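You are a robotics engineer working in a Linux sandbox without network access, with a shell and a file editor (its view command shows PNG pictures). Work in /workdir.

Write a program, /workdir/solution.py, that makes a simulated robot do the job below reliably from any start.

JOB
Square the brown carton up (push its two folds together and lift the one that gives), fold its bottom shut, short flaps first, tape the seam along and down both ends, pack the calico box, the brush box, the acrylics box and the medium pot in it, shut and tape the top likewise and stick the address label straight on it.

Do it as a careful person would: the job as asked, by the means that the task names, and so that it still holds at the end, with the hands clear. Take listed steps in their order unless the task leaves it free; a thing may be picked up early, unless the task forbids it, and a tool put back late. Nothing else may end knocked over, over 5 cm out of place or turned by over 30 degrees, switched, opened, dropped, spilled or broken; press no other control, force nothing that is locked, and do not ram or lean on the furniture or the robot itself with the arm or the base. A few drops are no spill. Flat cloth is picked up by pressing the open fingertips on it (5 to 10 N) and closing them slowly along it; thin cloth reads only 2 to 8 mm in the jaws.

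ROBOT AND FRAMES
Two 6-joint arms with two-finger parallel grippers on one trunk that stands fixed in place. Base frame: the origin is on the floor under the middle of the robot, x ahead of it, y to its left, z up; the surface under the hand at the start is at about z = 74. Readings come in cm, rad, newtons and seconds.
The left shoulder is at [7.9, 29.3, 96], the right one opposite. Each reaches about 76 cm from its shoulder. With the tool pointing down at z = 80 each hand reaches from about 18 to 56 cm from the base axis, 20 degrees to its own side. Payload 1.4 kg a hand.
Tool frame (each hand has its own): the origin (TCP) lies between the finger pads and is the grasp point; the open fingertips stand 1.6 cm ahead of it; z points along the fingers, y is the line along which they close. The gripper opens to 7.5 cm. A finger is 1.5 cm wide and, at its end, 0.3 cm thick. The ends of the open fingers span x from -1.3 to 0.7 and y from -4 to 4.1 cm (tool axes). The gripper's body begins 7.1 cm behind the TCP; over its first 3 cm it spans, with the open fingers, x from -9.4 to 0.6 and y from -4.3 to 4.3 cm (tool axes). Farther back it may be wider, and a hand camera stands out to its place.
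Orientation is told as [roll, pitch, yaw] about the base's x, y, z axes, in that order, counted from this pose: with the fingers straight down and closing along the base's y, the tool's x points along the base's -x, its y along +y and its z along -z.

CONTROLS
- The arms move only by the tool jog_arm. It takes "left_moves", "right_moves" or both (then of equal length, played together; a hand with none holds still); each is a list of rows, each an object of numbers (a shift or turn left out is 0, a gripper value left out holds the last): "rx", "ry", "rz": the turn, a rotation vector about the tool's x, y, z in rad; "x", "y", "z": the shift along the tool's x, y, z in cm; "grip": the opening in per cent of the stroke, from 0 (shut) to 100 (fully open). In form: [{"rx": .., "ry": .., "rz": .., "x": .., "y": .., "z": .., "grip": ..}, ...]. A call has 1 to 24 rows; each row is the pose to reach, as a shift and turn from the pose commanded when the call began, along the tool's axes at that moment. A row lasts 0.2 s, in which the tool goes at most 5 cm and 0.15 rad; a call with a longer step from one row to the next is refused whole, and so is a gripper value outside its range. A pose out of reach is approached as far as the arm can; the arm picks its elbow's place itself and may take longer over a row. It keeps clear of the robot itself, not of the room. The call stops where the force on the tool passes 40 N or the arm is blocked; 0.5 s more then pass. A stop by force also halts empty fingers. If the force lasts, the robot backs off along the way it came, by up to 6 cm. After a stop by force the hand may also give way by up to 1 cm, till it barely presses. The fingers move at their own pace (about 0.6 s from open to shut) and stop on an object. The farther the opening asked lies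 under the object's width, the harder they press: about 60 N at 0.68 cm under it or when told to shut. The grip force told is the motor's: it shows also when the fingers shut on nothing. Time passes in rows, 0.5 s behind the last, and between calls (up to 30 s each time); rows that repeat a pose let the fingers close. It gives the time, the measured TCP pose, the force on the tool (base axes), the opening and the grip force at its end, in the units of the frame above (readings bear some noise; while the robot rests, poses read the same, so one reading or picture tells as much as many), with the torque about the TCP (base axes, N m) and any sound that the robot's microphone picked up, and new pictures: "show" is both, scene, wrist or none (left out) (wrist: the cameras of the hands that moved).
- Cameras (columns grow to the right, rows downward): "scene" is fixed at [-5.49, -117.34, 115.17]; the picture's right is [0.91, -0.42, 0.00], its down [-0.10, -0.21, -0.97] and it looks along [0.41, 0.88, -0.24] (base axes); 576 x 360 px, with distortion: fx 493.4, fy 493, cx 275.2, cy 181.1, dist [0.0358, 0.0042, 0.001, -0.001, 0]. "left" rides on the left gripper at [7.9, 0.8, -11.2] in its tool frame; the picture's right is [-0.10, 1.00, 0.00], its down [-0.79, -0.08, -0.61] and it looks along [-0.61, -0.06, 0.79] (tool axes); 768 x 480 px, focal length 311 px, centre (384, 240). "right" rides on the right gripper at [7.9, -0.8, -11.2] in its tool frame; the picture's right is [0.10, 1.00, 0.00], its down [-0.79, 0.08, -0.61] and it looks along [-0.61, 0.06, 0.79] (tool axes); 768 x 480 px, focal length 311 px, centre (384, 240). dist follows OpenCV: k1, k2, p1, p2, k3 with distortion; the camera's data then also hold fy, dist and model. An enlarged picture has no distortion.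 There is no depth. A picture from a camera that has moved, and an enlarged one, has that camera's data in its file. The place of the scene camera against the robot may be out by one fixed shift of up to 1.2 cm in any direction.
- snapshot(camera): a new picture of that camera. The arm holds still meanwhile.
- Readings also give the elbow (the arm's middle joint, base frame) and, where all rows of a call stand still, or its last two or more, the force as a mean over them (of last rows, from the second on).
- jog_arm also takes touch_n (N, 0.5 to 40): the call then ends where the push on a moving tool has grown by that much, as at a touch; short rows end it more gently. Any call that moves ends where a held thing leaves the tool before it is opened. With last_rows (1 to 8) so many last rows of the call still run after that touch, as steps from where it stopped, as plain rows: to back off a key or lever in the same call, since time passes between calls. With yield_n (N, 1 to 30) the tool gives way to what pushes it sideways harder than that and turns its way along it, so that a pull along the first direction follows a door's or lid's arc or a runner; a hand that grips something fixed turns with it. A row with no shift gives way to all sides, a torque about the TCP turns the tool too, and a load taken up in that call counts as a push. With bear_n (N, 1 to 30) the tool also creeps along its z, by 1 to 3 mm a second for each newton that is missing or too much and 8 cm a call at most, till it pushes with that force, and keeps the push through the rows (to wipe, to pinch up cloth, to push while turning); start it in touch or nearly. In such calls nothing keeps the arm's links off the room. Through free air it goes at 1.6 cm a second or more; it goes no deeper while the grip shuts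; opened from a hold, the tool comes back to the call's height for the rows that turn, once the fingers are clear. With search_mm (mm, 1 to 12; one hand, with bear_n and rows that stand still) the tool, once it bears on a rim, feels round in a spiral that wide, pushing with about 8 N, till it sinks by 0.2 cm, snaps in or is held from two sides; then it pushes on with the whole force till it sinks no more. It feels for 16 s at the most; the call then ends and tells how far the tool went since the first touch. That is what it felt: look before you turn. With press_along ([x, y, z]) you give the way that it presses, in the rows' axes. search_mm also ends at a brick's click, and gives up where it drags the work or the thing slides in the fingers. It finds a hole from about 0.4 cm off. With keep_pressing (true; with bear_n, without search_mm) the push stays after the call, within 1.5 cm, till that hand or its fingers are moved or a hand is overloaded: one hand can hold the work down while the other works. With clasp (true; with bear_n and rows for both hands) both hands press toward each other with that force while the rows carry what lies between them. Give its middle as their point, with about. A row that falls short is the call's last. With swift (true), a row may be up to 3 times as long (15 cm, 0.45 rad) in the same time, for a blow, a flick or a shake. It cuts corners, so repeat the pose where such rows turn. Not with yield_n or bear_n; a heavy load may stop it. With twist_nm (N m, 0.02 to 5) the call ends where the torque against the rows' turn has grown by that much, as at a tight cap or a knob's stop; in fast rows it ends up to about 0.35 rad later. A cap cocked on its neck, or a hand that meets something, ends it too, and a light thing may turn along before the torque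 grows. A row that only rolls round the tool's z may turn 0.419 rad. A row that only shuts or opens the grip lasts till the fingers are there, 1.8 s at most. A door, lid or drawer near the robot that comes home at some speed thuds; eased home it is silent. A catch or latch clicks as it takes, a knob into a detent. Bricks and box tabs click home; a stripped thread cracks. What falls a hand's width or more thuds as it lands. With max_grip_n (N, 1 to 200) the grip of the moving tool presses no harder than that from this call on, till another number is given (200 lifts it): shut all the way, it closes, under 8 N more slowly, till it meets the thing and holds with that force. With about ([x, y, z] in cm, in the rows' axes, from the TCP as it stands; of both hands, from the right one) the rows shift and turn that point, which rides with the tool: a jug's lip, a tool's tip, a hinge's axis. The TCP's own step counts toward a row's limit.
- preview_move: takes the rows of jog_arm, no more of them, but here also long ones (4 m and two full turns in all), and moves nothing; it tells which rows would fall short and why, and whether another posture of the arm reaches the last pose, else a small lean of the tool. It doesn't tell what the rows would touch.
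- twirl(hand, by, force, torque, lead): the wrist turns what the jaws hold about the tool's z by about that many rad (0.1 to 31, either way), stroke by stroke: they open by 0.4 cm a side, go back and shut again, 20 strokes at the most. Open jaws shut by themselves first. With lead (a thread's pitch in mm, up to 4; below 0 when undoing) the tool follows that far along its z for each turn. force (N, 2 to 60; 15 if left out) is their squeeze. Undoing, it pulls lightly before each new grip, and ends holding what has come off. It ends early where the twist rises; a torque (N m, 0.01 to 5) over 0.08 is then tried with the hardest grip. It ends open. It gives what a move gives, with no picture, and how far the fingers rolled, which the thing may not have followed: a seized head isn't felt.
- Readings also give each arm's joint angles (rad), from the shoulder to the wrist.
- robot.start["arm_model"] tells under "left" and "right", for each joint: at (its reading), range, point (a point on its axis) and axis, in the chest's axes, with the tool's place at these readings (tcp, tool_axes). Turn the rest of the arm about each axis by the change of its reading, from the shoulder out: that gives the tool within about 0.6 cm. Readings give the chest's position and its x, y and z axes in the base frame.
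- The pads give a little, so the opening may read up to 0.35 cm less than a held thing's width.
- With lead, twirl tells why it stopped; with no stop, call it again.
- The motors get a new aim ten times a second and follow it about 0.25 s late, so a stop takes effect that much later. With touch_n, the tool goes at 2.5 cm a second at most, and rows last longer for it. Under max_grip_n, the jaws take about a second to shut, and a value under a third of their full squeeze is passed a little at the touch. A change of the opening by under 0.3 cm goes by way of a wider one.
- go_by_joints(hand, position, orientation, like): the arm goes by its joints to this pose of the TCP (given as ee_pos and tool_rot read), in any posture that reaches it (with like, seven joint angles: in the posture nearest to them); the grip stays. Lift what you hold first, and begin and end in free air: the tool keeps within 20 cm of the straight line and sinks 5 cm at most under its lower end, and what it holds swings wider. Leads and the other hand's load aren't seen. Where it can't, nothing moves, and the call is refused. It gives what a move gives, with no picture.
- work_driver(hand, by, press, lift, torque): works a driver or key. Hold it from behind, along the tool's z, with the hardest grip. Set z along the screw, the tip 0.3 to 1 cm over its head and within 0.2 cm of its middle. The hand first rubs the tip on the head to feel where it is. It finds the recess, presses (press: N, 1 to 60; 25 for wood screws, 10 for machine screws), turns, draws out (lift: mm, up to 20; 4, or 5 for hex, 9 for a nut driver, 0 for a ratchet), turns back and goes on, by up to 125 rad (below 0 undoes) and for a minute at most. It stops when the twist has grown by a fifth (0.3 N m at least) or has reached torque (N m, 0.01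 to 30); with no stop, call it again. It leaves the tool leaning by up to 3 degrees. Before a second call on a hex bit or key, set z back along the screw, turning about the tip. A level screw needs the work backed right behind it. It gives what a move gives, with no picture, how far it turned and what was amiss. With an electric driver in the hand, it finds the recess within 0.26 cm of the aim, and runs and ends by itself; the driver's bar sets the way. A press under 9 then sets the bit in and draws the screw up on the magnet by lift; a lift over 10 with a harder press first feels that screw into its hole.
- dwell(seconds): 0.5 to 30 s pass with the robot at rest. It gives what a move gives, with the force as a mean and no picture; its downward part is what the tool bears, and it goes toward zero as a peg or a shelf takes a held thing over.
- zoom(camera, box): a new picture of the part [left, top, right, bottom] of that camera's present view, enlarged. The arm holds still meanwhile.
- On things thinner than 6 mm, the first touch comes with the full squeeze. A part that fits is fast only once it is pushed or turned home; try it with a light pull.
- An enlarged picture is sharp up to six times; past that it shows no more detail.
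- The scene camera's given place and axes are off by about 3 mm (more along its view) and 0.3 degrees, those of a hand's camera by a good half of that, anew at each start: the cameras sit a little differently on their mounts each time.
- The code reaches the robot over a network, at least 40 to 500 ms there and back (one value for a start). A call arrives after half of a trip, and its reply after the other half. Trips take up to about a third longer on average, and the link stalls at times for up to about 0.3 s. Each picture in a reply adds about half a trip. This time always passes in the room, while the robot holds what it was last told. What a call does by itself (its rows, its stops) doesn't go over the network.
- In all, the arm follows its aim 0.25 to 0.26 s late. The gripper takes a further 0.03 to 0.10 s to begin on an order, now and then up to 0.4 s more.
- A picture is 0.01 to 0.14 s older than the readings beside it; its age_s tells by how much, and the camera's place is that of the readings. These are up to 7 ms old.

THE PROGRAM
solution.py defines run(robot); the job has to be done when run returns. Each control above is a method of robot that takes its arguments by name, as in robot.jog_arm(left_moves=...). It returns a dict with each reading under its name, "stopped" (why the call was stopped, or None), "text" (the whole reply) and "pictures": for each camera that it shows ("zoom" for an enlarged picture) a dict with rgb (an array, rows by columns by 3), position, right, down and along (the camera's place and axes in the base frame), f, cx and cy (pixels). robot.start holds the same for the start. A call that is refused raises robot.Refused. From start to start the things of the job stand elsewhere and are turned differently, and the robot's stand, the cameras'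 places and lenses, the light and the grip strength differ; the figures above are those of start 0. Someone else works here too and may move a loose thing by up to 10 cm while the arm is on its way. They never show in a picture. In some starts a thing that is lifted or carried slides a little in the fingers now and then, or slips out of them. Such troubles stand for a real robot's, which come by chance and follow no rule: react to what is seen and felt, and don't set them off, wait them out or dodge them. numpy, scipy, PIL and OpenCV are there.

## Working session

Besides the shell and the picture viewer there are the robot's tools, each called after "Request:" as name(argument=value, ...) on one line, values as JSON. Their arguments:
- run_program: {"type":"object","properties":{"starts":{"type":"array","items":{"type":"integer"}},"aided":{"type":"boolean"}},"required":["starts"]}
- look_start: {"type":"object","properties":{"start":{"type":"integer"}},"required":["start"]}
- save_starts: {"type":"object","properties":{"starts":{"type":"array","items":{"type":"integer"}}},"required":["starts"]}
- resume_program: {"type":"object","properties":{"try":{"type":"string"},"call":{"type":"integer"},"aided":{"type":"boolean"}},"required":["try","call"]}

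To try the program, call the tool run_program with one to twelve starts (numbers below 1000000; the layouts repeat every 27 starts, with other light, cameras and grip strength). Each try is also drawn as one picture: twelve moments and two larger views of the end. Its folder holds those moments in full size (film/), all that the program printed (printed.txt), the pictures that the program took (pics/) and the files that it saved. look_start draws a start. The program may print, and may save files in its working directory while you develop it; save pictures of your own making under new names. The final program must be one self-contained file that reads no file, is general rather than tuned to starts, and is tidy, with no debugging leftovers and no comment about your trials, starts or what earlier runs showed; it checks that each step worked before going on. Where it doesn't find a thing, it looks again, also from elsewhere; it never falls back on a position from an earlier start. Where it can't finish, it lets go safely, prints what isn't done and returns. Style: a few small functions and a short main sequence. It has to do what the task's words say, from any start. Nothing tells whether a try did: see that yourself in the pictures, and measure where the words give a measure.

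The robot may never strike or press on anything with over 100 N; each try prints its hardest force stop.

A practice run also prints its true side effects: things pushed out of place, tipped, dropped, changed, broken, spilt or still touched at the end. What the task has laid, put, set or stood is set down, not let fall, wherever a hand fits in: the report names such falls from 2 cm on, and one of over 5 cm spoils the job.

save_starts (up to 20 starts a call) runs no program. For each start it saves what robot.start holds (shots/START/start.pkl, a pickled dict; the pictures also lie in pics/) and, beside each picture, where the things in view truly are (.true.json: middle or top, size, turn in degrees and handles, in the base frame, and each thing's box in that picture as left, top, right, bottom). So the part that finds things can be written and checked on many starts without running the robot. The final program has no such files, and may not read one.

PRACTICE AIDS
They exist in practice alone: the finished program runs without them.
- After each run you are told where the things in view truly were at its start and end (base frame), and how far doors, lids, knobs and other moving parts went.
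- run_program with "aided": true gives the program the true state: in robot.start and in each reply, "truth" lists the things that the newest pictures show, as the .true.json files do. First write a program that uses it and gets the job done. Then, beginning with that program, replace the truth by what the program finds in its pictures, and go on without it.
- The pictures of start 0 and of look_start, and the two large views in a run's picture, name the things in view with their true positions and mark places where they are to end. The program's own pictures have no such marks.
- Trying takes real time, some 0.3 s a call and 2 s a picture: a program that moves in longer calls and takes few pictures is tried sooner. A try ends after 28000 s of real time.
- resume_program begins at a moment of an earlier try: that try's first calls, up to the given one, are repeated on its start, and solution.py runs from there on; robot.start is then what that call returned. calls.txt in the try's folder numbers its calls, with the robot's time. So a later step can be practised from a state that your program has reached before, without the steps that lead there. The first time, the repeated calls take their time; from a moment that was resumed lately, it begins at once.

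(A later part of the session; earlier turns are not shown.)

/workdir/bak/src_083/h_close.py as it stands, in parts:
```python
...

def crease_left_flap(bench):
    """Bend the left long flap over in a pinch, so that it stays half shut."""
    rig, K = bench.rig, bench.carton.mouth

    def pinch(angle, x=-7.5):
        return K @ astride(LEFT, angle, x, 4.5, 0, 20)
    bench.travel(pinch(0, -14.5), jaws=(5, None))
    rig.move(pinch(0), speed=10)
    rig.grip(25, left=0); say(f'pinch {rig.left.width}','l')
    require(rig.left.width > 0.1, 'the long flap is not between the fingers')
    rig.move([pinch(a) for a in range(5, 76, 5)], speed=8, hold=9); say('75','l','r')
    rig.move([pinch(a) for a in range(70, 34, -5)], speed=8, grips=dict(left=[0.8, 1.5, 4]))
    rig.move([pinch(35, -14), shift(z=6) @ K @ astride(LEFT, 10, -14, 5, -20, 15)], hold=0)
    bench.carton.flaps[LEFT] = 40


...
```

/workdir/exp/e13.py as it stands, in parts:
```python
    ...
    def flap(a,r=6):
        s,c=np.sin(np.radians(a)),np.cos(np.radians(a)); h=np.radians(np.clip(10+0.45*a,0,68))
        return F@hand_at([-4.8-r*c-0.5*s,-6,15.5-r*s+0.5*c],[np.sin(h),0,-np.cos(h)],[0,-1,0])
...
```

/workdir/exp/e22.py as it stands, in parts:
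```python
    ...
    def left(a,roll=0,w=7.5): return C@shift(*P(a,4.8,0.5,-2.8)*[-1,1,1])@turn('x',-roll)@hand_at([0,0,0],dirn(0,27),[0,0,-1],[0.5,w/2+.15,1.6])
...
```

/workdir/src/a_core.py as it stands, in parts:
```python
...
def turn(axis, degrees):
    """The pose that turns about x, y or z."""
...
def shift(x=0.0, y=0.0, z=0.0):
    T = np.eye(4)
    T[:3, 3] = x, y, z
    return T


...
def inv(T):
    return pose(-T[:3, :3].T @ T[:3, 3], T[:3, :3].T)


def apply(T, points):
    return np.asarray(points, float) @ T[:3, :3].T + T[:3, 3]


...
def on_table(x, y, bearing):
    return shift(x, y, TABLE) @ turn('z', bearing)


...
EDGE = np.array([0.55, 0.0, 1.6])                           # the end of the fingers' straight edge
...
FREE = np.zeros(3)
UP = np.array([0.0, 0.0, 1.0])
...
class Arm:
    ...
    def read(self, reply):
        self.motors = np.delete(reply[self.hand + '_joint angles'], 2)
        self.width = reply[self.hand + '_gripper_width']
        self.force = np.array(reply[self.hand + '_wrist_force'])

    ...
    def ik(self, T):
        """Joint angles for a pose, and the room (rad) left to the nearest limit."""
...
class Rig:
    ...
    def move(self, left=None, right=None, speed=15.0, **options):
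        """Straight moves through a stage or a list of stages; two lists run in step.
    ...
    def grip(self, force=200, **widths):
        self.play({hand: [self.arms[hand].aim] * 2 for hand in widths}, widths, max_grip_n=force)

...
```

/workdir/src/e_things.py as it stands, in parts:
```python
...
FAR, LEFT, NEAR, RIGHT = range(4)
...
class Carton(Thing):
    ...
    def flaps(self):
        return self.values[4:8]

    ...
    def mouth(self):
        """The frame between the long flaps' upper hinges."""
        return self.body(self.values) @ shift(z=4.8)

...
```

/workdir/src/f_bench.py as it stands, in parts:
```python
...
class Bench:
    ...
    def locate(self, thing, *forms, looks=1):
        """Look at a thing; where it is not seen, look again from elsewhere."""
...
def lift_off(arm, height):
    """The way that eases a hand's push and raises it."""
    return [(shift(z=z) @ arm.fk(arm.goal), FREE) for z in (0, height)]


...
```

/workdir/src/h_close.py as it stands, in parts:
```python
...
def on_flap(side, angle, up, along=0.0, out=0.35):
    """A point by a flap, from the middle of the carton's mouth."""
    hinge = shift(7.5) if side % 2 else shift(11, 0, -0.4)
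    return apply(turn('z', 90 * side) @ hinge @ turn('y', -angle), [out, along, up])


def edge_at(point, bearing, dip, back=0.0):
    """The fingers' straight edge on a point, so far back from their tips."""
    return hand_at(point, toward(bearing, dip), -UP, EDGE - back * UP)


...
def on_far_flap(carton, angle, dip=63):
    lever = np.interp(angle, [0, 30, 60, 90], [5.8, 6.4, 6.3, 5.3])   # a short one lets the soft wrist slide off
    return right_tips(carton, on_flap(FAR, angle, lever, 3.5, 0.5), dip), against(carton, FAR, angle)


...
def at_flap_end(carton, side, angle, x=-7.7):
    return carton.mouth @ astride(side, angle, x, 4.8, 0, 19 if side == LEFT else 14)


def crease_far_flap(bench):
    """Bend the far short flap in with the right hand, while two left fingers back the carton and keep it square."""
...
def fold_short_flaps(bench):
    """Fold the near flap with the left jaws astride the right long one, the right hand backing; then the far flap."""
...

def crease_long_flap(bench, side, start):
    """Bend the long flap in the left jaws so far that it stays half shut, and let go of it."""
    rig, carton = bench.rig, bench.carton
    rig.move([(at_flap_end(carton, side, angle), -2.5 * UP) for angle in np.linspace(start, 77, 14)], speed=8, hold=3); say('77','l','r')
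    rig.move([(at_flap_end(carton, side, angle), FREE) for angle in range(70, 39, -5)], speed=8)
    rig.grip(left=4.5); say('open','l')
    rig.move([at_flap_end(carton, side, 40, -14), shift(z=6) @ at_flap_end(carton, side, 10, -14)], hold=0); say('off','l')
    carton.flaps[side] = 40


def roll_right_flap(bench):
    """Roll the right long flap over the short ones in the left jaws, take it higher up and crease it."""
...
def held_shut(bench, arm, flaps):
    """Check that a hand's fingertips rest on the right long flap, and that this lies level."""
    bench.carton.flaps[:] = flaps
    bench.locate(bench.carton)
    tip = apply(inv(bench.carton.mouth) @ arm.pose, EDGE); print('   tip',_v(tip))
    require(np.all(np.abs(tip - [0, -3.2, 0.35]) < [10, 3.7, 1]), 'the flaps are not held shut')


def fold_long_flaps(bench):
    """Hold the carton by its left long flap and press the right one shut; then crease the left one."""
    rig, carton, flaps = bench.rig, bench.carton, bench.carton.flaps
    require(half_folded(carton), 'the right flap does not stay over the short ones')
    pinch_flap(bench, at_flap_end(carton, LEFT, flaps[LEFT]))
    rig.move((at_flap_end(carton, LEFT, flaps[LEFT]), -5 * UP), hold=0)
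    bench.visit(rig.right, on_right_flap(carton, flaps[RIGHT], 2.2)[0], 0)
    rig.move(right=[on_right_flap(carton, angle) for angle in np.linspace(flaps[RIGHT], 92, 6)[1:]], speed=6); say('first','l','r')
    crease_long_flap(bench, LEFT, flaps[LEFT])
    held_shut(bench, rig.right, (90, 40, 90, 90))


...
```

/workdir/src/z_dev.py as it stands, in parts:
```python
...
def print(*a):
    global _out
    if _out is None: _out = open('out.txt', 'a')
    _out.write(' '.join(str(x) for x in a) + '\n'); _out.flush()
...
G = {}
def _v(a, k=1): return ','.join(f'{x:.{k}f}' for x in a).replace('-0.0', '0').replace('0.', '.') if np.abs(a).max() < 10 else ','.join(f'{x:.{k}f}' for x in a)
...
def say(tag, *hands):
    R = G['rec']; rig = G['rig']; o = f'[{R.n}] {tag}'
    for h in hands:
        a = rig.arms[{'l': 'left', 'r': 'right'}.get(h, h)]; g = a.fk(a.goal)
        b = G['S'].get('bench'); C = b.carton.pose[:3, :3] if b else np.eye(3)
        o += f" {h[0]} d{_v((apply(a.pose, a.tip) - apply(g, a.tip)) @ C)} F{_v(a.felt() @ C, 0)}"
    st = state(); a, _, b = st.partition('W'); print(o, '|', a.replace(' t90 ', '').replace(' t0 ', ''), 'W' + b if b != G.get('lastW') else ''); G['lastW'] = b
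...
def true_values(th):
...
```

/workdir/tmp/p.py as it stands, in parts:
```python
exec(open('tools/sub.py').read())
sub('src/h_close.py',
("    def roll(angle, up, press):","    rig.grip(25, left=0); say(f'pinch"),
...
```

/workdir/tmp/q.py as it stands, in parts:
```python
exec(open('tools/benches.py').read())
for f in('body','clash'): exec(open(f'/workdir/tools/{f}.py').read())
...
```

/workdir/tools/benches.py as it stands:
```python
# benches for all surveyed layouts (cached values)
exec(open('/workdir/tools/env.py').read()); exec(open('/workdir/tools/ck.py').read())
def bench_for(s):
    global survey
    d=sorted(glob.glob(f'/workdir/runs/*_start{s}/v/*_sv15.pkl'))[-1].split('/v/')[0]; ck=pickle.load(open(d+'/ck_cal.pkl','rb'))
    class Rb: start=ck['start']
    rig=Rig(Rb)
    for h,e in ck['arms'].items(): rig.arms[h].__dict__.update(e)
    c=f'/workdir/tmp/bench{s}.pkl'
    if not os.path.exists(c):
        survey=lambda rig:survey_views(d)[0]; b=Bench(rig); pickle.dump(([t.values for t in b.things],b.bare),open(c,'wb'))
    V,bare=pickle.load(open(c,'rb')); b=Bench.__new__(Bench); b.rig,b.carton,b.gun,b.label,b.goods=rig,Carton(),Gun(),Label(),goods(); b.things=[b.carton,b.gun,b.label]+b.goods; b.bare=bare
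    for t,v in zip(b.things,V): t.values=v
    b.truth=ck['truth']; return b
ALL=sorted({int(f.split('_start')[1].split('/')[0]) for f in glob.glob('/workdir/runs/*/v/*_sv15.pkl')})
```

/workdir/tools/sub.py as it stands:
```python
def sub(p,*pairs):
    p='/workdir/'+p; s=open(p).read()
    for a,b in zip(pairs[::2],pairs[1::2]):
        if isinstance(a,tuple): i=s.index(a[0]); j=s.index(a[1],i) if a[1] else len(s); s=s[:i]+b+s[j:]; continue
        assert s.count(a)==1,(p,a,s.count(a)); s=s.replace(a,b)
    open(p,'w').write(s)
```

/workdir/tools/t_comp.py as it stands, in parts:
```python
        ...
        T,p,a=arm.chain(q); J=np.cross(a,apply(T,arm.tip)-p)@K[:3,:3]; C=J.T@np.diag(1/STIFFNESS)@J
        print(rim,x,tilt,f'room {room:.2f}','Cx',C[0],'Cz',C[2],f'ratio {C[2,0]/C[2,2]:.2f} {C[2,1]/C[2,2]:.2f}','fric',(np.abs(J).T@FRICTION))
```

```bash
cd /workdir && cat > exp/w1.py <<'EOF'
def rel(tag):
    b=G['S']['bench']; a=b.rig.left; tv=true_values(b.carton); K=on_table(*tv[:3])@shift(0,-7.5,b.carton.mouth[2,3]-74)
    T=inv(K)@a.pose; say(f"{tag} tip {_v(apply(T,EDGE+[0,a.width/2,0]))} yaw {np.degrees(np.arcsin(-T[0,1])):.0f} roll {np.degrees(np.arcsin(-T[2,1])):.0f}",'l')
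def experiment(rig,S):
    bench=S['bench']; carton=bench.carton
    bench.locate(carton); crease_far_flap(bench); fold_short_flaps(bench)
    def fork(roll, width, press=5, back=3.8):
        return (carton.mouth @ shift(-11.2, -1.2, 0.5) @ turn('x', -roll) @ edge_at([0, -width / 2, 0], 0, 14, back)), -press * UP
    rig.move([fork(5,7.5,3), fork(20,7.5), fork(40,7.5), fork(52,7.5)], speed=7, grips=dict(left=7.5), hold=0); rel('fork')
    rig.move([fork(58,5.5), fork(62,3.3), fork(66,1.1)], speed=3, grips=dict(left=[7,1.1]), hold=0); rel(f'shut {rig.left.width}')
    rig.move([fork(60,4,3), fork(55,7,2)], speed=4, grips=dict(left=[1.6,7]), hold=0); rel('open')
    rig.move([fork(55,7,0,-3)], speed=8); rel('off')
    rig.move(right=lift_off(rig.right, 7), speed=10); say('free')
EOF
./mk exp/w1.py runs/093_start31/ck_stand1.pkl | tail -5
```

```text
## dry resume
   fold_short_flaps 105 rC 0.3 body-carton10 @2/2
   fold_short_flaps 106 rC 0.3 body-carton10 @2/10
EXC TypeError("'NoneType' object is not subscriptable") experiment:1952 > rel:1945
end 110 calls 35 s real 1 cpu 2
```

Request:
resume_program(try="093_start31", call=98, aided=true)

```text
start 31: the program ran to its end; ended at 299 s after 17 calls; force stops 0; side effects: none; picture: runs/100_start31/film.png
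truly, at the start (base frame, cm): brown carton middle [51.8, -21.8, 74.2], turned -84.0 degrees; calico box middle [42.9, -4.7, 75.8], turned 13.0 degrees; brown carton inside top [47.6, -22.2, 81.8], turned -84.0 degrees; brush box middle [41.3, 4.4, 75.0], turned 34.0 degrees; acrylics box middle [39.2, 19.9, 75.7], turned 48.0 degrees; medium pot middle [54.2, 11.6, 75.9], turned -47.0 degrees; address label middle [61.1, 2.8, 81.5], turned -57.0 degrees; used flat brush middle [25.1, 47.0, 84.6], turned -45.0 degrees; used round brush middle [24.1, 46.7, 84.1], turned -45.0 degrees; used filbert brush middle [25.2, 48.2, 83.6], turned -45.0 degrees; brown brush pot middle [23.3, 48.8, 80.2], turned -45.0 degrees; brown carton left bottom flap middle [43.2, -19.2, 74.8], turned to 0.0 degrees (shut 90.0, open 0.0); brown carton front bottom flap middle [43.2, -22.7, 74.2], turned to 0.0 degrees (shut 90.0, open 0.0); brown carton left wall middle [51.4, -18.3, 74.8], turned to 2.0 degrees (shut 90.0, open 0.0); brown carton back bottom flap middle [44.9, -37.6, 75.1], turned to 0.0 degrees (shut 90.0, open 0.0); brown carton right bottom flap middle [45.7, -41.1, 74.4], turned to -0.0 degrees (shut 90.0, open 0.0)
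truly, at the end (base frame, cm): brown carton middle [41.3, -17.3, 86.4], turned -56.0 degrees; calico box middle [29.4, 14.1, 75.8], turned 89.0 degrees; brown carton inside top [47.6, -13.0, 90.6], turned -56.0 degrees; brush box middle [41.3, 4.4, 75.0], turned 34.0 degrees; acrylics box middle [39.2, 19.9, 75.7], turned 48.0 degrees; medium pot middle [54.2, 11.6, 75.9], turned -47.0 degrees; address label middle [61.1, 2.8, 81.5], turned -57.0 degrees; brown carton right bottom flap middle [52.3, -19.6, 92.5], turned to 63.1 degrees (shut 90.0, open 0.0); brown carton back bottom flap middle [54.3, -9.2, 95.0], turned to -0.1 degrees (shut 90.0, open 0.0); brown carton front bottom flap middle [41.4, -17.3, 95.0], turned to 1.2 degrees (shut 90.0, open 0.0); brown carton left bottom flap middle [43.4, -6.9, 92.4], turned to 65.9 degrees (shut 90.0, open 0.0); brown carton left wall middle [41.5, -4.0, 86.4], turned to 87.6 degrees (shut 90.0, open 0.0); brown carton right wall middle [54.1, -22.5, 86.4], turned to 87.6 degrees (shut 90.0, open 0.0); brown carton back wall middle [54.3, -9.2, 86.4], turned to 92.4 degrees (shut 90.0, open 0.0); brown carton right top flap middle [54.1, -22.5, 78.1], turned to 0.0 degrees (shut 90.0, open 0.0); brown carton front top flap middle [41.2, -17.4, 77.8], turned to -0.9 degrees (shut 90.0, open 0.0)
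truly, parts that move: brown carton left bottom flap turns from 90 (shut) to 0 (open) degrees: 0 at the start, 0 to 95.7 on the way, 65.9 at the end; brown carton front bottom flap turns from 90 (shut) to 0 (open) degrees: 0 at the start, 0 to 15.3 on the way, 1.2 at the end; brown carton left wall turns from 90 (shut) to 0 (open) degrees: 2 at the start, 2 to 92.6 on the way, 87.6 at the end; brown carton back bottom flap turns from 90 (shut) to 0 (open) degrees: 0 at the start, -0.1 to 0 on the way, -0.1 at the end; brown carton right bottom flap turns from 90 (shut) to 0 (open) degrees: -0 at the start, -0 to 119.4 on the way, 63.1 at the end; brown carton right wall turns from 90 (shut) to 0 (open) degrees: 92.2 at the start, 87.1 to 92.6 on the way, 87.6 at the end; brown carton right top flap turns from 90 (shut) to 0 (open) degrees: 0 at the start, 0 to 0 on the way, 0 at the end; brown carton front top flap turns from 90 (shut) to 0 (open) degrees: 0.1 at the start, -2.2 to 0.2 on the way, -0.9 at the end
```

```bash
cd /workdir && ./lg | tail -9
```

```text
[107] back l d-.3,-.1,0 F1,-0,-1 r d-.1,-.2,-.5 F0,-0,2 | C.2,1.0 y-0 W87 F 63 0 1 -0
[108] near l d-.1,.3,0 F1,-0,-5 r d.2,0,-.6 F-0,-0,2 | C.3,1.1 y0 W88 F 63 0 94 -0
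[110] both l d-.1,.3,-.1 F1,-0,-5 r d-.8,-.3,-.9 F1,-0,-1 | C.3,1.0 y-0 W88 F 99 0 96 -0
[111] fork tip -7.7,4.2,.3 yaw -1 roll 49 l d-.2,-.2,.2 F-0,-0,-5 | C.2,1.3 y-1 W88 F 100 0 89 12
[112] shut 2.26 tip -6.7,1.4,4.4 yaw -4 roll 60 l d.5,.2,4.8 F1,-1,-9 | C1.0,3.2 y-11 t91  W93 F 100 -0 70 15
[113] open tip -6.9,.6,.8 yaw 6 roll 56 l d.3,0,.8 F-2,1,-2 | C1.1,3.2 y-12 W91 F 100 -0 83 2
[114] off tip -13.6,0.0,0.5 yaw 9 roll 55 l d-.2,-.2,-.4 F-2,1,1 | C.7,3.1 y-14 W88 F 100 -0 70 1
[115] free | C.7,3.2 y-14 W88 F 63 -0 66 1
end 115 calls 299 s real 31 cpu 2
```

```bash
cd /workdir && sed -n '/^def roll_right_flap/,/^def held_shut/p' bak/src_092/h_close.py; cat > tmp/r.py <<'EOF'
import sys; sys.path.insert(0,'tools')
exec(open('tools/benches.py').read())
b=bench_for(4); a=b.rig.left
K=on_table(45.7,-15,-42)@shift(z=17.2)
for dip in (0,7,14,20):
  for pitch in (0,8,15):
    out=[]
    for roll in (0,40,60,70,77,85):
        T=K@shift(-11.2,-6.8,0.5)@turn('y',pitch)@turn('x',-roll)@edge_at([0,0,0],0,dip,3.8)
        q,room=a.ik(T); out.append(f"{room:.2f}")
    print(dip,pitch,out,np.round(q,2))
EOF
python3 tmp/r.py
```

```text
def roll_right_flap(bench):
    """Roll the right long flap over the short ones in the left jaws, take it higher up and crease it."""
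    rig, carton = bench.rig, bench.carton

    def roll(angle, up, press):
        return carton.mouth @ astride(RIGHT, angle, -6.5, up, 0, 28), -press * UP
    rig.move([roll(0, -0.2, 4)] * 2, speed=4, grips=dict(left=[6.5, 1.7]), hold=2); say('shut','l')
    rig.move([roll(angle, max(angle / 25 - 1.4, -0.2), 4) for angle in range(8, 63, 6)], speed=7); say('roll','l')
    rig.grip(25, left=0); say(f'pinch {rig.left.width}','l')
    rig.move([roll(45, 1.1, 1), roll(27, 1.1, 0)], speed=8); say('unroll','l')
    rig.grip(left=4)
    rig.move(at_flap_end(carton, RIGHT, 26), speed=8); say('regrip','l')
    rig.grip(25, left=0)
    crease_long_flap(bench, RIGHT, 26)
    rig.move(right=lift_off(rig.right, 7), speed=10); say('free')
    carton.flaps[[FAR, NEAR]] = 86


def half_folded(carton):
    return np.all(carton.flaps[[FAR, NEAR, RIGHT]] > [65, 65, 32])


def held_shut(bench, arm, flaps):
0 0 ['0.27', '0.20', '0.14', '0.11', '0.09', '0.07'] [ 0.99  0.71  2.32 -1.46  1.83  1.48]
0 8 ['0.56', '0.48', '0.42', '0.38', '0.36', '0.33'] [ 0.99  0.59  2.32 -1.2   1.82  1.52]
0 15 ['0.80', '0.73', '0.66', '0.63', '0.60', '0.54'] [ 0.99  0.5   2.29 -0.95  1.81  1.55]
7 0 ['0.52', '0.38', '0.26', '0.20', '0.15', '0.09'] [ 0.94  0.7   2.31 -1.43  1.65  1.49]
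7 8 ['0.80', '0.66', '0.53', '0.46', '0.41', '0.35'] [ 0.94  0.59  2.31 -1.18  1.65  1.51]
7 15 ['1.00', '0.89', '0.77', '0.69', '0.64', '0.55'] [ 0.93  0.51  2.28 -0.95  1.64  1.54]
14 0 ['0.77', '0.57', '0.39', '0.28', '0.21', '0.13'] [ 0.89  0.7   2.29 -1.4   1.48  1.48]
14 8 ['1.00', '0.83', '0.65', '0.54', '0.46', '0.37'] [ 0.89  0.6   2.28 -1.15  1.48  1.51]
14 15 ['1.11', '0.97', '0.87', '0.77', '0.69', '0.57'] [ 0.89  0.53  2.25 -0.93  1.47  1.52]
20 0 ['0.97', '0.72', '0.50', '0.37', '0.27', '0.17'] [ 0.85  0.71  2.25 -1.36  1.34  1.48]
20 8 ['1.10', '0.94', '0.75', '0.61', '0.52', '0.40'] [ 0.85  0.62  2.24 -1.12  1.34  1.5 ]
20 15 ['1.22', '1.04', '0.94', '0.83', '0.72', '0.58'] [ 0.85  0.55  2.21 -0.91  1.33  1.51]
```

```bash
cd /workdir && python3 - <<'EOF'
s=open('exp/w1.py').read()
a=s.index("    def fork(")
s=s[:a]+'''    def fork(roll, width, press, inside=0.7, back=3.8):
        return (carton.mouth @ shift(-11.2, inside - 7.5, roll / 100) @ turn('x', -roll) @ edge_at([0, -width / 2, 0], 0, 14, back)), -press * UP
    rig.move([fork(10,7,4,3.5), fork(28,7.5,5,2.5), fork(42,7.5,5,1)], speed=7, grips=dict(left=7.5), hold=0); rel('fork')
    rig.move([fork(45,3.2,6)], speed=3, grips=dict(left=[7,3.2]), hold=0); rel(f'shut {rig.left.width}')
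    rig.move([fork(62,3.2,6)], speed=7, hold=0); rel(f'roll')
    rig.move([fork(76,0,4,1)], speed=4, grips=dict(left=[2.8,0]), max_grip_n=25, hold=3); rel(f'shut {rig.left.width}')
    rig.move([fork(40,0,0,0.5)], speed=8); rel('back')
    rig.grip(left=4.5); rel('open')
    rig.move([at_flap_end(carton, RIGHT, 38,-14)], speed=8); rel('off')
    rig.move(right=lift_off(rig.right, 7), speed=10); say('free')
'''
open('exp/w1.py','w').write(s)
EOF
./mk exp/w1.py runs/093_start31/ck_stand1.pkl nodry
```

```text
10:55:20
```

Request:
resume_program(try="093_start31", call=98, aided=true)

```text
start 31: the program ran to its end; ended at 304 s after 20 calls; force stops 0; side effects: none; picture: runs/101_start31/film.png
truly, at the start (base frame, cm): brown carton middle [51.8, -21.8, 74.2], turned -84.0 degrees; calico box middle [42.9, -4.7, 75.8], turned 13.0 degrees; brown carton inside top [47.6, -22.2, 81.8], turned -84.0 degrees; brush box middle [41.3, 4.4, 75.0], turned 34.0 degrees; acrylics box middle [39.2, 19.9, 75.7], turned 48.0 degrees; medium pot middle [54.2, 11.6, 75.9], turned -47.0 degrees; address label middle [61.1, 2.8, 81.5], turned -57.0 degrees; used flat brush middle [25.1, 47.0, 84.6], turned -45.0 degrees; used round brush middle [24.1, 46.7, 84.1], turned -45.0 degrees; used filbert brush middle [25.2, 48.2, 83.6], turned -45.0 degrees; brown brush pot middle [23.3, 48.8, 80.2], turned -45.0 degrees; brown carton left bottom flap middle [43.2, -19.2, 74.8], turned to 0.0 degrees (shut 90.0, open 0.0); brown carton front bottom flap middle [43.2, -22.7, 74.2], turned to 0.0 degrees (shut 90.0, open 0.0); brown carton left wall middle [51.4, -18.3, 74.8], turned to 2.0 degrees (shut 90.0, open 0.0); brown carton back bottom flap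 middle [44.9, -37.6, 75.1], turned to 0.0 degrees (shut 90.0, open 0.0); brown carton right bottom flap middle [45.7, -41.1, 74.4], turned to -0.0 degrees (shut 90.0, open 0.0)
truly, at the end (base frame, cm): brown carton middle [40.1, -20.4, 86.4], turned -46.0 degrees; calico box middle [29.4, 14.1, 75.8], turned 89.0 degrees; brown carton inside top [45.5, -15.1, 90.6], turned -46.0 degrees; brush box middle [41.3, 4.4, 75.0], turned 34.0 degrees; acrylics box middle [39.2, 19.9, 75.7], turned 48.0 degrees; medium pot middle [54.2, 11.6, 75.9], turned -47.0 degrees; address label middle [61.1, 2.8, 81.5], turned -57.0 degrees; brown carton back bottom flap middle [50.9, -9.4, 95.0], turned to -1.4 degrees (shut 90.0, open 0.0); brown carton right bottom flap middle [50.6, -20.3, 91.2], turned to 84.7 degrees (shut 90.0, open 0.0); brown carton front bottom flap middle [41.0, -19.5, 94.8], turned to 19.9 degrees (shut 90.0, open 0.0); brown carton right wall middle [53.3, -22.9, 86.4], turned to 91.0 degrees (shut 90.0, open 0.0); brown carton back wall middle [50.8, -9.5, 86.4], turned to 89.0 degrees (shut 90.0, open 0.0); brown carton right top flap middle [53.3, -23.0, 78.2], turned to 0.0 degrees (shut 90.0, open 0.0); brown carton back top flap middle [50.8, -9.6, 77.8], turned to 1.6 degrees (shut 90.0, open 0.0); brown carton front top flap middle [40.1, -20.4, 77.8], turned to 0.2 degrees (shut 90.0, open 0.0); label feeder middle [64.3, 4.8, 77.7], turned -57.0 degrees
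truly, parts that move: brown carton left bottom flap turns from 90 (shut) to 0 (open) degrees: 0 at the start, 0 to 95.5 on the way, 78.9 at the end; brown carton front bottom flap turns from 90 (shut) to 0 (open) degrees: 0 at the start, 0 to 46.8 on the way, 19.9 at the end; brown carton left wall turns from 90 (shut) to 0 (open) degrees: 2 at the start, 2 to 92.6 on the way, 91 at the end; brown carton back bottom flap turns from 90 (shut) to 0 (open) degrees: 0 at the start, -1.5 to 0 on the way, -1.4 at the end; brown carton right bottom flap turns from 90 (shut) to 0 (open) degrees: -0 at the start, -0 to 116.8 on the way, 84.7 at the end; brown carton right wall turns from 90 (shut) to 0 (open) degrees: 92.2 at the start, 87.1 to 92.5 on the way, 91 at the end; brown carton right top flap turns from 90 (shut) to 0 (open) degrees: 0 at the start, 0 to 0 on the way, 0 at the end; brown carton front top flap turns from 90 (shut) to 0 (open) degrees: 0.1 at the start, 0.1 to 0.4 on the way, 0.2 at the end
```

```bash
cd /workdir && ./lg | tail -11
```

```text
[108] near l d0,.2,.2 F2,-0,-6 r d.3,.1,-.6 F-0,-1,2 | C.3,.8 y0 W88 F 62 0 93 -0
[110] both l d0,.2,0 F2,-0,-5 r d-.9,-.3,-.2 F1,0,-3 | C.3,.8 y0 W88 F 92 0 96 -0
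[111] fork tip -7.6,3.2,.1 yaw 1 roll 38 l d.6,2.5,.2 F9,-6,-7 | C.3,.2 y2 W87 F 92 0 94 0
[112] shut 3.29 tip -7.3,.2,1.4 yaw -2 roll 44 l d.4,.2,1.6 F3,-1,-8 | C.3,.1 y0 W91 F 94 0 76 15
[113] roll tip -7.0,.4,1.2 yaw -2 roll 57 l d.3,.4,1.2 F-2,-0,-6 | C.1,-.1 y-2 W93 F 94 -0 78 26
[114] shut 2.85 tip -6.7,1.0,1.2 yaw -3 roll 74 l d.5,1.3,2.1 F-0,-2,-5 | C.2,.4 y-3 W92 F 94 -2 84 47
[115] back tip -6.9,.7,1.4 yaw 0 roll 39 l d.7,.6,1.8 F-0,-1,-1 | C.4,-.3 y-2 W92 F 94 -2 83 38
[116] open tip -6.9,.9,.7 yaw -1 roll 39 l d.6,-.5,2.5 F-1,0,-1 | C.4,-.1 y-2 W92 F 94 -1 85 22
[117] off tip -13.7,3.2,2.4 yaw 3 roll 38 l d.0,-.2,-.1 F-2,1,0 | C.0,.1 y-5 W91 F 94 -1 79 20
[118] free | C.2,.3 y-4 W91 F 85 -1 79 20
end 118 calls 304 s real 35 cpu 2
```

```bash
cd /workdir && python3 - <<'EOF'
s=open('exp/w1.py').read()
a=s.index("    def fork(")
s=s[:a]+'''    def fork(roll, press=5.5, back=4.2):
        width = 7.2 - roll / 12
        return (carton.mouth @ shift(-11.2 + back, -4.2, roll / 200) @ turn('x', -roll) @ edge_at([0, -width / 2, 0], 0, 18)), -press * UP
    rig.move([fork(10, 4)], speed=7, hold=0); rel('fork')
    rig.move([fork(r) for r in range(15, 46, 5)], speed=7, grips=dict(left=[5.95,3.45]), hold=0); rel(f'45 {rig.left.width}')
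    rig.move([fork(r) for r in range(50, 81, 5)], speed=7, grips=dict(left=[3.05,0.55]), hold=0); rel(f'80 {rig.left.width}')
    rig.move([fork(r, 3) for r in range(75, 44, -5)], speed=7, grips=dict(left=[1,5]), hold=0); rel('back')
    rig.move([fork(45, 0, -3)], speed=8); rel('off')
    rig.move(right=lift_off(rig.right, 7), speed=10); say('free')
'''
open('exp/w1.py','w').write(s)
EOF
./mk exp/w1.py runs/093_start31/ck_stand1.pkl nodry
```

```text
10:57:02
```

Request:
resume_program(try="093_start31", call=98, aided=true)

```text
start 31: the program ran to its end; ended at 300 s after 18 calls; force stops 0; side effects: kit carton left bottom is still touched; kit carton front bottom is still touched; picture: runs/102_start31/film.png
truly, at the start (base frame, cm): brown carton middle [51.8, -21.8, 74.2], turned -84.0 degrees; calico box middle [42.9, -4.7, 75.8], turned 13.0 degrees; brown carton inside top [47.6, -22.2, 81.8], turned -84.0 degrees; brush box middle [41.3, 4.4, 75.0], turned 34.0 degrees; acrylics box middle [39.2, 19.9, 75.7], turned 48.0 degrees; medium pot middle [54.2, 11.6, 75.9], turned -47.0 degrees; address label middle [61.1, 2.8, 81.5], turned -57.0 degrees; used flat brush middle [25.1, 47.0, 84.6], turned -45.0 degrees; used round brush middle [24.1, 46.7, 84.1], turned -45.0 degrees; used filbert brush middle [25.2, 48.2, 83.6], turned -45.0 degrees; brown brush pot middle [23.3, 48.8, 80.2], turned -45.0 degrees; brown carton left bottom flap middle [43.2, -19.2, 74.8], turned to 0.0 degrees (shut 90.0, open 0.0); brown carton front bottom flap middle [43.2, -22.7, 74.2], turned to 0.0 degrees (shut 90.0, open 0.0); brown carton left wall middle [51.4, -18.3, 74.8], turned to 2.0 degrees (shut 90.0, open 0.0); brown carton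 back bottom flap middle [44.9, -37.6, 75.1], turned to 0.0 degrees (shut 90.0, open 0.0); brown carton right bottom flap middle [45.7, -41.1, 74.4], turned to -0.0 degrees (shut 90.0, open 0.0)
truly, at the end (base frame, cm): brown carton middle [37.2, -15.9, 86.4], turned -56.0 degrees; calico box middle [29.4, 14.1, 75.8], turned 89.0 degrees; brush box middle [41.3, 4.4, 75.0], turned 34.0 degrees; acrylics box middle [39.2, 19.9, 75.7], turned 48.0 degrees; medium pot middle [54.2, 11.6, 75.9], turned -47.0 degrees; address label middle [61.1, 2.8, 81.5], turned -57.0 degrees; brown carton right bottom flap middle [48.0, -18.0, 91.6], turned to 78.7 degrees (shut 90.0, open 0.0); brown carton left bottom flap middle [39.5, -5.8, 90.9], turned to 88.2 degrees (shut 90.0, open 0.0); brown carton back bottom flap middle [50.3, -7.9, 95.0], turned to 0.0 degrees (shut 90.0, open 0.0); brown carton front bottom flap middle [38.5, -15.0, 94.6], turned to 26.0 degrees (shut 90.0, open 0.0); brown carton left wall middle [37.5, -2.6, 86.4], turned to 87.4 degrees (shut 90.0, open 0.0); brown carton right wall middle [49.9, -21.2, 86.4], turned to 87.4 degrees (shut 90.0, open 0.0); brown carton back wall middle [50.3, -7.9, 86.4], turned to 92.6 degrees (shut 90.0, open 0.0); brown carton front top flap middle [37.2, -15.9, 77.8], turned to 0.0 degrees (shut 90.0, open 0.0); brown carton right top flap middle [49.9, -21.2, 78.2], turned to 0.0 degrees (shut 90.0, open 0.0); brown carton back top flap middle [50.2, -7.9, 77.8], turned to 0.9 degrees (shut 90.0, open 0.0)
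truly, parts that move: brown carton left bottom flap turns from 90 (shut) to 0 (open) degrees: 0 at the start, 0 to 107.7 on the way, 88.2 at the end; brown carton front bottom flap turns from 90 (shut) to 0 (open) degrees: 0 at the start, 0 to 60.2 on the way, 26 at the end; brown carton left wall turns from 90 (shut) to 0 (open) degrees: 2 at the start, 2 to 92.5 on the way, 87.4 at the end; brown carton back bottom flap turns from 90 (shut) to 0 (open) degrees: 0 at the start, 0 to 0 on the way, 0 at the end; brown carton right bottom flap turns from 90 (shut) to 0 (open) degrees: -0 at the start, -0 to 117.2 on the way, 78.7 at the end; brown carton right wall turns from 90 (shut) to 0 (open) degrees: 92.2 at the start, 87.1 to 92.5 on the way, 87.4 at the end; brown carton right top flap turns from 90 (shut) to 0 (open) degrees: 0 at the start, 0 to 0 on the way, 0 at the end; brown carton front top flap turns from 90 (shut) to 0 (open) degrees: 0.1 at the start, 0 to 0.2 on the way, 0 at the end
```

```bash
cd /workdir && ./lg | tail -9
```

```text
[108] near l d0,.4,.1 F2,-0,-5 r d.2,.0,-.6 F-0,-0,2 | C.4,.9 y-0 W88 F 62 0 94 -0
[110] both l d-.1,.2,-.1 F2,-0,-5 r d-.7,-.4,0 F1,1,-4 | C.4,.9 y-0 W88 F 90 0 95 -0
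[111] fork tip -7.5,2.8,-1.0 yaw 2 roll 8 l d-.4,.5,-1.1 F3,-1,-4 | C.1,.9 y-2 W87 F 91 0 108 -0
[112] 45 3.5 tip -7.3,.4,-.2 yaw 1 roll 42 l d-.5,-.8,-.4 F-3,2,-3 | C.3,1.6 y-4 W89 F 92 0 94 19
[113] 80 0.78 tip -7.4,.3,.7 yaw -3 roll 69 l d-.2,-.3,.6 F-3,1,-2 | C.8,2.3 y-5 W92 F 114 0 97 60
[114] back tip -7.2,.2,.5 yaw 4 roll 46 l d.2,-.6,.8 F-1,1,-3 | C1.3,1.9 y-8 W90 F 85 0 89 28
[115] off tip -9.0,.4,.5 yaw 10 roll 45 l d.5,.5,.8 F-1,-1,-1 | C-3.1,1.5 y-15 W87 F 80 0 88 26
[116] free | C-3.2,1.4 y-15 W87 F 79 0 88 26
end 116 calls 300 s real 33 cpu 2
```

```bash
cd /workdir && python3 - <<'EOF'
exec(open('tools/sub.py').read())
s=open('src/h_close.py').read()
a=s.index('def crease_long_flap'); b=s.index('def half_folded')
s=s[:a]+'''def roll_right_flap(bench):
    """Roll the left hand over the finger that holds the near flap: the other one creases the right long flap."""
    rig, carton = bench.rig, bench.carton

    def fork(roll, width, press, x=-7, y=-4.2):
        return carton.mouth @ shift(x, y, roll / 200) @ turn('x', -roll) @ edge_at([0, -width / 2, 0], 0, 18), -press * UP
    rig.move(fork(10, 6.5, 3.5), speed=7, hold=0); say('fork','l')
    rig.move([fork(roll, 7.2 - roll / 12, min(3 + roll / 15, 5.5)) for roll in range(15, 81, 5)], speed=7,
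             grips=dict(left=[5.95, 0.55]), hold=0); say(f'roll {rig.left.width}','l','r')
    rig.move(fork(45, 6.5, 2.5, y=-2.4), speed=7, grips=dict(left=[1, 6.5]), hold=0); say('open','l')
    rig.move([fork(45, 6.5, 0, -14, -2.4), shift(z=6) @ at_flap_end(carton, RIGHT, 10, -14)], speed=10, hold=0); say('off','l')
    rig.move(right=lift_off(rig.right, 7), speed=10); say('free')
    carton.flaps[[FAR, NEAR, RIGHT]] = 86, 86, 35


'''+s[b:]
open('src/h_close.py','w').write(s)
sub('src/h_close.py','''    crease_long_flap(bench, LEFT, flaps[LEFT])
    held_shut(bench, rig.right, (90, 40, 90, 90))
''','''

def crease_left_flap(bench):
    """Bend the long flap in the left jaws so far that it stays half shut, and let go of it."""
    rig, carton = bench.rig, bench.carton
    rig.move([(at_flap_end(carton, angle), -2.5 * UP) for angle in np.linspace(carton.flaps[LEFT], 77, 14)], speed=8); say('77','l','r')
    rig.move([(at_flap_end(carton, angle), FREE) for angle in range(70, 39, -5)], speed=8)
    rig.grip(left=4.5); say('open','l')
    rig.move([at_flap_end(carton, 40, -14), shift(z=6) @ at_flap_end(carton, 10, -14)], hold=0); say('off','l')
    held_shut(bench, rig.right, (90, 40, 90, 90))
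''','''def fold_long_flaps(bench):
    """Hold the carton by its left long flap and press the right one shut; then crease the left one."""''','''def shut_right_flap(bench):
    """Hold the carton by its left long flap and press the right one shut."""''','''    fold_long_flaps(bench)
''','''    shut_right_flap(bench)
    crease_left_flap(bench)
''','[65, 65, 32]','[65, 65, 23]','on_flap(FAR, angle, lever, 3.5, 0.5), dip)','on_flap(FAR, angle, lever, dip / 17.5, 0.5), dip)')
EOF
grep -n "at_flap_end\|astride(" src/*.py | cut -c1-170; grep -n "def forms" -A12 src/e_things.py
```

```text
src/g_square.py:171:    grasp = astride(LEFT, carton.flaps[LEFT], -4, 5.3, 0, 35)
src/h_close.py:16:def astride(side, angle, x, up, bearing, dip):
src/h_close.py:42:def at_flap_end(carton, side, angle, x=-7.7):
src/h_close.py:43:    return carton.mouth @ astride(side, angle, x, 4.8, 0, 19 if side == LEFT else 14)
src/h_close.py:84:    rig.move([fork(45, 6.5, 0, -14, -2.4), shift(z=6) @ at_flap_end(carton, RIGHT, 10, -14)], speed=10, hold=0); say('off','l')
src/h_close.py:105:    pinch_flap(bench, at_flap_end(carton, LEFT, flaps[LEFT]))
src/h_close.py:106:    rig.move((at_flap_end(carton, LEFT, flaps[LEFT]), -5 * UP), hold=0)
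src/h_close.py:114:    rig.move([(at_flap_end(carton, angle), -2.5 * UP) for angle in np.linspace(carton.flaps[LEFT], 77, 14)], speed=8); say('77','l','r')
src/h_close.py:115:    rig.move([(at_flap_end(carton, angle), FREE) for angle in range(70, 39, -5)], speed=8)
src/h_close.py:117:    rig.move([at_flap_end(carton, 40, -14), shift(z=6) @ at_flap_end(carton, 10, -14)], hold=0); say('off','l')
131:    def forms(self):
132-        """The forms that it may have after a mishap."""
133-        if self.stance == FLAT:
134-            return [(walls, 0, 0, 0, 0, FLAT) for walls in (2, 25, 50, 75, 105)]
135-        flaps = (0, 0, 0, 0), (62, 0, 0, 0), (62, 0, 50, 0), (85, 0, 85, 30), (87, 45, 87, 45), (90, 90, 90, 90)
136-        return [(self.values[3], *angles, self.stance) for angles in flaps if self.stance % 2]
137-
138-    def shape(self, values):
139-        across, solids, others = 7.5 * toward(values[3], 0), [], 90 * (round(values[8]) > BOTTOM_UP)
140-        for side, middle in enumerate(([11, 0, 0], across, [-11, 0, 0], -across)):
141-            half, rim, bearing = (11, 4.8, 90 * side) if side % 2 else (7.5, 4.45, values[3] + 90 * side - 90)
142-            wall = self.body(values) @ shift(*middle) @ turn('z', bearing)
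143-            solids.append(apply(wall, block((0, 0.35), (-half, half), (-rim, rim))))
```

```bash
cd /workdir && sed -n 150,215p src/g_square.py && cat src/i_pack.py && cat src/j_main.py
```

```text
    carton.values = np.r_[bench.stand, carton.turned() if by else form]
    end, roll = carton.axle(apply(turn('x', -by), pivot)), 35 - by
    high = [shift(z=TABLE + 17 - axis[2, 3] if by else 0.5) @ axis for axis in (start, end)]
    rig.move(*in_step(*(clasp(blend(*high, s), 35 - by * s, force=7) for s in np.linspace(0, 1, 10)),
                      clasp(end, roll, force=7)), speed=8); say('down','l','r')
    rig.move(*in_step(clasp(end, roll), clasp(end, roll, 2), clasp(end, roll, 2.2, 9)), speed=6,
             grips=dict(right=[7.5, 7.5, 1, 1, 1]))
    bench.locate(carton, [form])


def pinch_flap(bench, T):
    rig = bench.rig
    bench.visit(rig.left, T @ shift(z=-7), 4.5)
    rig.move(T, speed=10)
    rig.grip(25, left=0); say(f'pinch {rig.left.width}','l')
    require(rig.left.width > 0.1, 'the long flap is not between the fingers')


def drag_carton(bench):
    """Draw the carton by a long flap to where it is to stand."""
    rig, carton = bench.rig, bench.carton
    grasp = astride(LEFT, carton.flaps[LEFT], -4, 5.3, 0, 35)
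    pinch_flap(bench, carton.mouth @ grasp)
    carton.values[:3] = bench.stand
    rig.move(carton.mouth @ grasp, speed=7)
    rig.settle('left'); say('dragged','l')
    rig.grip(left=4.5)
    rig.move(carton.mouth @ grasp @ shift(z=-7))
    bench.locate(carton)


def stand_carton(bench, stance):
    """Bring the carton into a stance on the place where it is to stand."""
    carton = bench.carton
    for _ in range(6):
        if carton.stance == FLAT and bench.label.distance(apply(clasp(carton.axle(FREE), 35, 3)[0][0], hull(6.5))) < 2:
            lift_carton(bench, (0, 0, 3.5), 0)
        elif carton.stance < stance:
            lift_carton(bench, (0, -1.3, -(carton.stance == BOTTOM_UP)), 90)
        elif carton.flaps[LEFT] < 70 and np.any(np.greater(gap(carton.pose, on_table(*bench.stand)), (2.5, 7))):
            drag_carton(bench)
        else:
            return
    raise Unfinished('the carton does not stand as it should')


# ---------------------------------------------------------------- packing and labelling

def packing_style(bench, thing, T, y):
    """How the right hand can grasp a thing at a pose so that both fit into the carton, or None."""
    styles = {(bearing, along, lean, side): abs(lean) / 20 for bearing, along, lean, side in thing.styles()
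              if -20 <= lean <= 10 and abs(0.19 * lean + along) < 2 - thing.size[0] / 35 * (along != 0) and side * y >= 0}
    return next((style for cost, _, style in bench.holds(thing, T, [bench.rig.right], styles) if cost < 2.5), None)


def lower_in(bench, lean, y, z):
    """Set the held thing down in the carton, so far from its middle and so high."""
    rig, carton, arm, thing = bench.rig, bench.carton, bench.rig.right, bench.rig.right.load

    def inside(y, z):
        return carton.pose @ shift(0, y, z) @ thing.grasp(0, -0.19 * lean, lean, 2.6 * y)
    rig.swing(right=inside(0, 19.5), over=19.5)
    bench.locate(carton); print('inhand',thing.name[:3],lean,inhand(thing))
    rig.move(right=inside(0, 18.5), speed=6)
    rig.settle('right', tries=1)
    rig.move(right=[inside(0, 7.5), inside(y, 7), inside(y, z - 0.2)], speed=9); say('in','r')
    require(arm.pose[2, 3] < inside(y, 9.4 - thing.size[2])[2, 3], f'the {thing.name} does not go in')
    let_go(rig, arm, 1)
    bench.things.remove(thing)
    rig.move(right=[inside(0, 10), inside(0, 18)]); say('out'); shot('out',cams='r')


def seen_inside(bench, thing):
    """Whether a thing's colour shows in the open carton."""
    view = bench.look_at(bench.rig.right, bench.carton.pose[:3, 3], 38, 90, bench.carton.values[2])
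    return chart([view], thing.colours, bench.carton.pose @ shift(-10, -7, 4), (20, 14), 1)[0].sum() > 5


def bring_near(bench, thing, y):
    """Lay a thing where the right hand can take it; other goods make way if they have to."""
    wish = np.r_[apply(on_table(*bench.stand), [-20, 7, 0])[:2], 30]
    others = [other for other in bench.others(thing) if other in bench.goods]
    others.sort(key=lambda other: -np.linalg.norm(other.values[:2] - wish[:2]))
    while not carry(bench, thing, (
            place for place in bench.places(thing, wish, range(-180, 180, 20), bench.others(thing), 2, reach=12)
            if all(packing_style(bench, thing, shift(d, d) @ on_table(*place), y) for d in (0.6, -0.6)))):
        require(others, f'the {thing.name} cannot be brought near')
        set_aside(bench, others.pop(), [relay(bench)])


def pack(bench, thing, y, z):
    """Put a thing in the carton with the right hand."""
    if not packing_style(bench, thing, bench.locate(thing), y):
        bring_near(bench, thing, y)
    style = packing_style(bench, thing, thing.pose, y); print('style',thing.name[:3],style and _v(style),thing.values)
    require(style, f'the {thing.name} is out of reach')
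    take(bench, thing, bench.rig.right, thing.grasp(*style))
    lower_in(bench, style[2], y, z)


def pack_goods(bench):
    """Pack the goods in two stacks: the brush box on the calico box, the pot on the acrylics box."""
    for thing, y, z in zip(bench.goods, (-3.7, -3.7, 3.2, 3.2), (0.75, 4.35, 0.75, 4.15)):
        if thing in bench.things and thing.lost and seen_inside(bench, thing):
            bench.things.remove(thing)
        if thing in bench.things:
            stand_carton(bench, UPRIGHT)
            pack(bench, thing, y, z)
    bench.locate(bench.carton)


def peeling_way(bench):
    """The hand's way to the label's free end and off its feeder, as straight and as level as reach and room allow.

    Also gives the hand's pose in the frame of a label that it is about to lay down."""
    B = bench.label.pose @ shift(-3.6, 0, 7.45)
    for dip, bearing, side in sorted(lattice(range(15, 44, 4), range(-60, 1, 10), (90, -90)),
                                     key=lambda option: option @ [1, -0.5, -0.1]):
        grasp, laying = (hand_at(FREE, toward(bearing, d), toward(bearing + side, 0)) for d in (dip, 33 + bearing / 3))
        way = [B @ shift(*step) @ grasp for step in (-4 * toward(bearing, 5), FREE, (-3, 0, 1), (-5, 0, 4), (-6, 0, 9))]
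        if all(bench.rig.left.ik(T)[1] > 0.02 and bench.clearance(apply(T, hull(3)), bench.label) > 1.2 for T in way[:4]):
            return way, laying
    raise Unfinished('the label is out of reach')


def peel_label(bench):
    """Pinch the label's free end and draw it off its feeder; gives the hand's pose for laying it down."""
    rig = bench.rig
    bench.locate(bench.label)
    way, laying = peeling_way(bench)
    bench.visit(rig.left, way[0], 3)
    rig.settle('left')
    rig.move(way[1], speed=4, hold=2)
    rig.grip(10, left=0); say(f'pinch {rig.left.width} {_v(way[1][:3,2]@bench.label.pose[:3,:3],2)}','l'); shot('pinch',cams='l')
    require(rig.left.width < 0.25, 'the fingers do not shut on the label')
    rig.move(way[2:], speed=4); shot('peeled',cams='l')
    return laying


def stick_label(bench):
    """Lay the label on the left long flap, far end first, and dab it down."""
    rig, laying = bench.rig, peel_label(bench)
    K = bench.carton.mouth @ shift(0, 4.3, 0.35)

    def held(x, z):
        return K @ shift(x, 0, z) @ laying

    def dab(x, z, press=0):
        return K @ hand_at([x, 0, z], toward(120, 50), -UP), -press * UP
    rig.swing(held(-1.4, 5.8), dab(8, 4)[0], over=K[2, 3] - TABLE + 8, grips=dict(right=0))
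    rig.settle(*HANDS); shot('hover',K[:3,3],14,cams='r')
    rig.move([held(-1.6, 4.7), held(-2.5, 3), held(-2.9, 2), held(-3, 1)], speed=3); shot('low',K[:3,3],14)
    rig.move(right=[dab(3, 2), dab(3, 0.3), dab(3, 0.3, 6)], speed=6)
    rig.move(held(-3, 1.6), grips=dict(left=1.6), hold=2)
    rig.move([held(-3, 1.6) @ shift(z=-back) for back in (2.5, 7)], speed=4)
    for x in (0, -3, 3):
        rig.move(right=[(rig.right.fk(rig.right.goal), FREE), shift(z=1.5) @ rig.right.fk(rig.right.goal),
                        dab(x, 1.8), dab(x, 0.3), dab(x, 0.3, 7)], speed=8, hold=2)
    rig.move(right=[dab(3, 0.3), dab(3, 4)])
    check_label(bench)


def check_label(bench):
    """Check that the label lies straight on the carton's top."""
    C = bench.locate(bench.carton)
    label = Thing('stuck label', ['white'], [block((-4.5, 4.5), (-3, 3), (10.25, 10.35))],
                  values=(*apply(C, [0, 4.3, 0])[:2], bench.carton.values[2]))
    if not label.find([bench.view], 6):
        bench.locate(label)
    print('label',_v((inv(C)@label.pose)[:2,3]),round(wrap(label.values[2]-bench.carton.values[2],180),1))
    require(abs(wrap(label.values[2] - bench.carton.values[2], 180)) < 8, 'the label is askew')


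# ---------------------------------------------------------------- the job

JOB = {'make room': make_room,
       'square the carton up': square_up,
       'fold and tape its bottom': lambda bench: close_carton(bench, BOTTOM_UP),
       'turn it over': lambda bench: stand_carton(bench, UPRIGHT),
       'pack the goods': pack_goods,
       'fold and tape its top': lambda bench: close_carton(bench, UPRIGHT),
       'stick the label on': stick_label}


def persevere(bench, step):
    """Do a step; after a mishap, free the hands, look again and go on. Tells whether it got done."""
    for attempt in range(6):
        try:
            if attempt:
                bench.locate(bench.carton, bench.carton.forms(), looks=2)
            step(bench)
            return True
        except Unfinished as mishap:
            print(f'Mishap: {mishap}.'); note_mishap()
            free_hands(bench)
    return False


def run(robot):
    undone = list(JOB)
    try:
        bench = Bench(Rig(robot))
        while undone and persevere(bench, JOB[undone[0]]):
            undone.pop(0)
        if not persevere(bench, put_gun_back):
            undone.append('put the tape gun back')
        bench.travel(**PARK)
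    except (Unfinished, robot.Refused) as trouble:
        print(f'Stopped: {trouble}.')
    print(f'Not done: {", ".join(undone)}.' if undone else 'The carton is packed, taped and labelled.')
```

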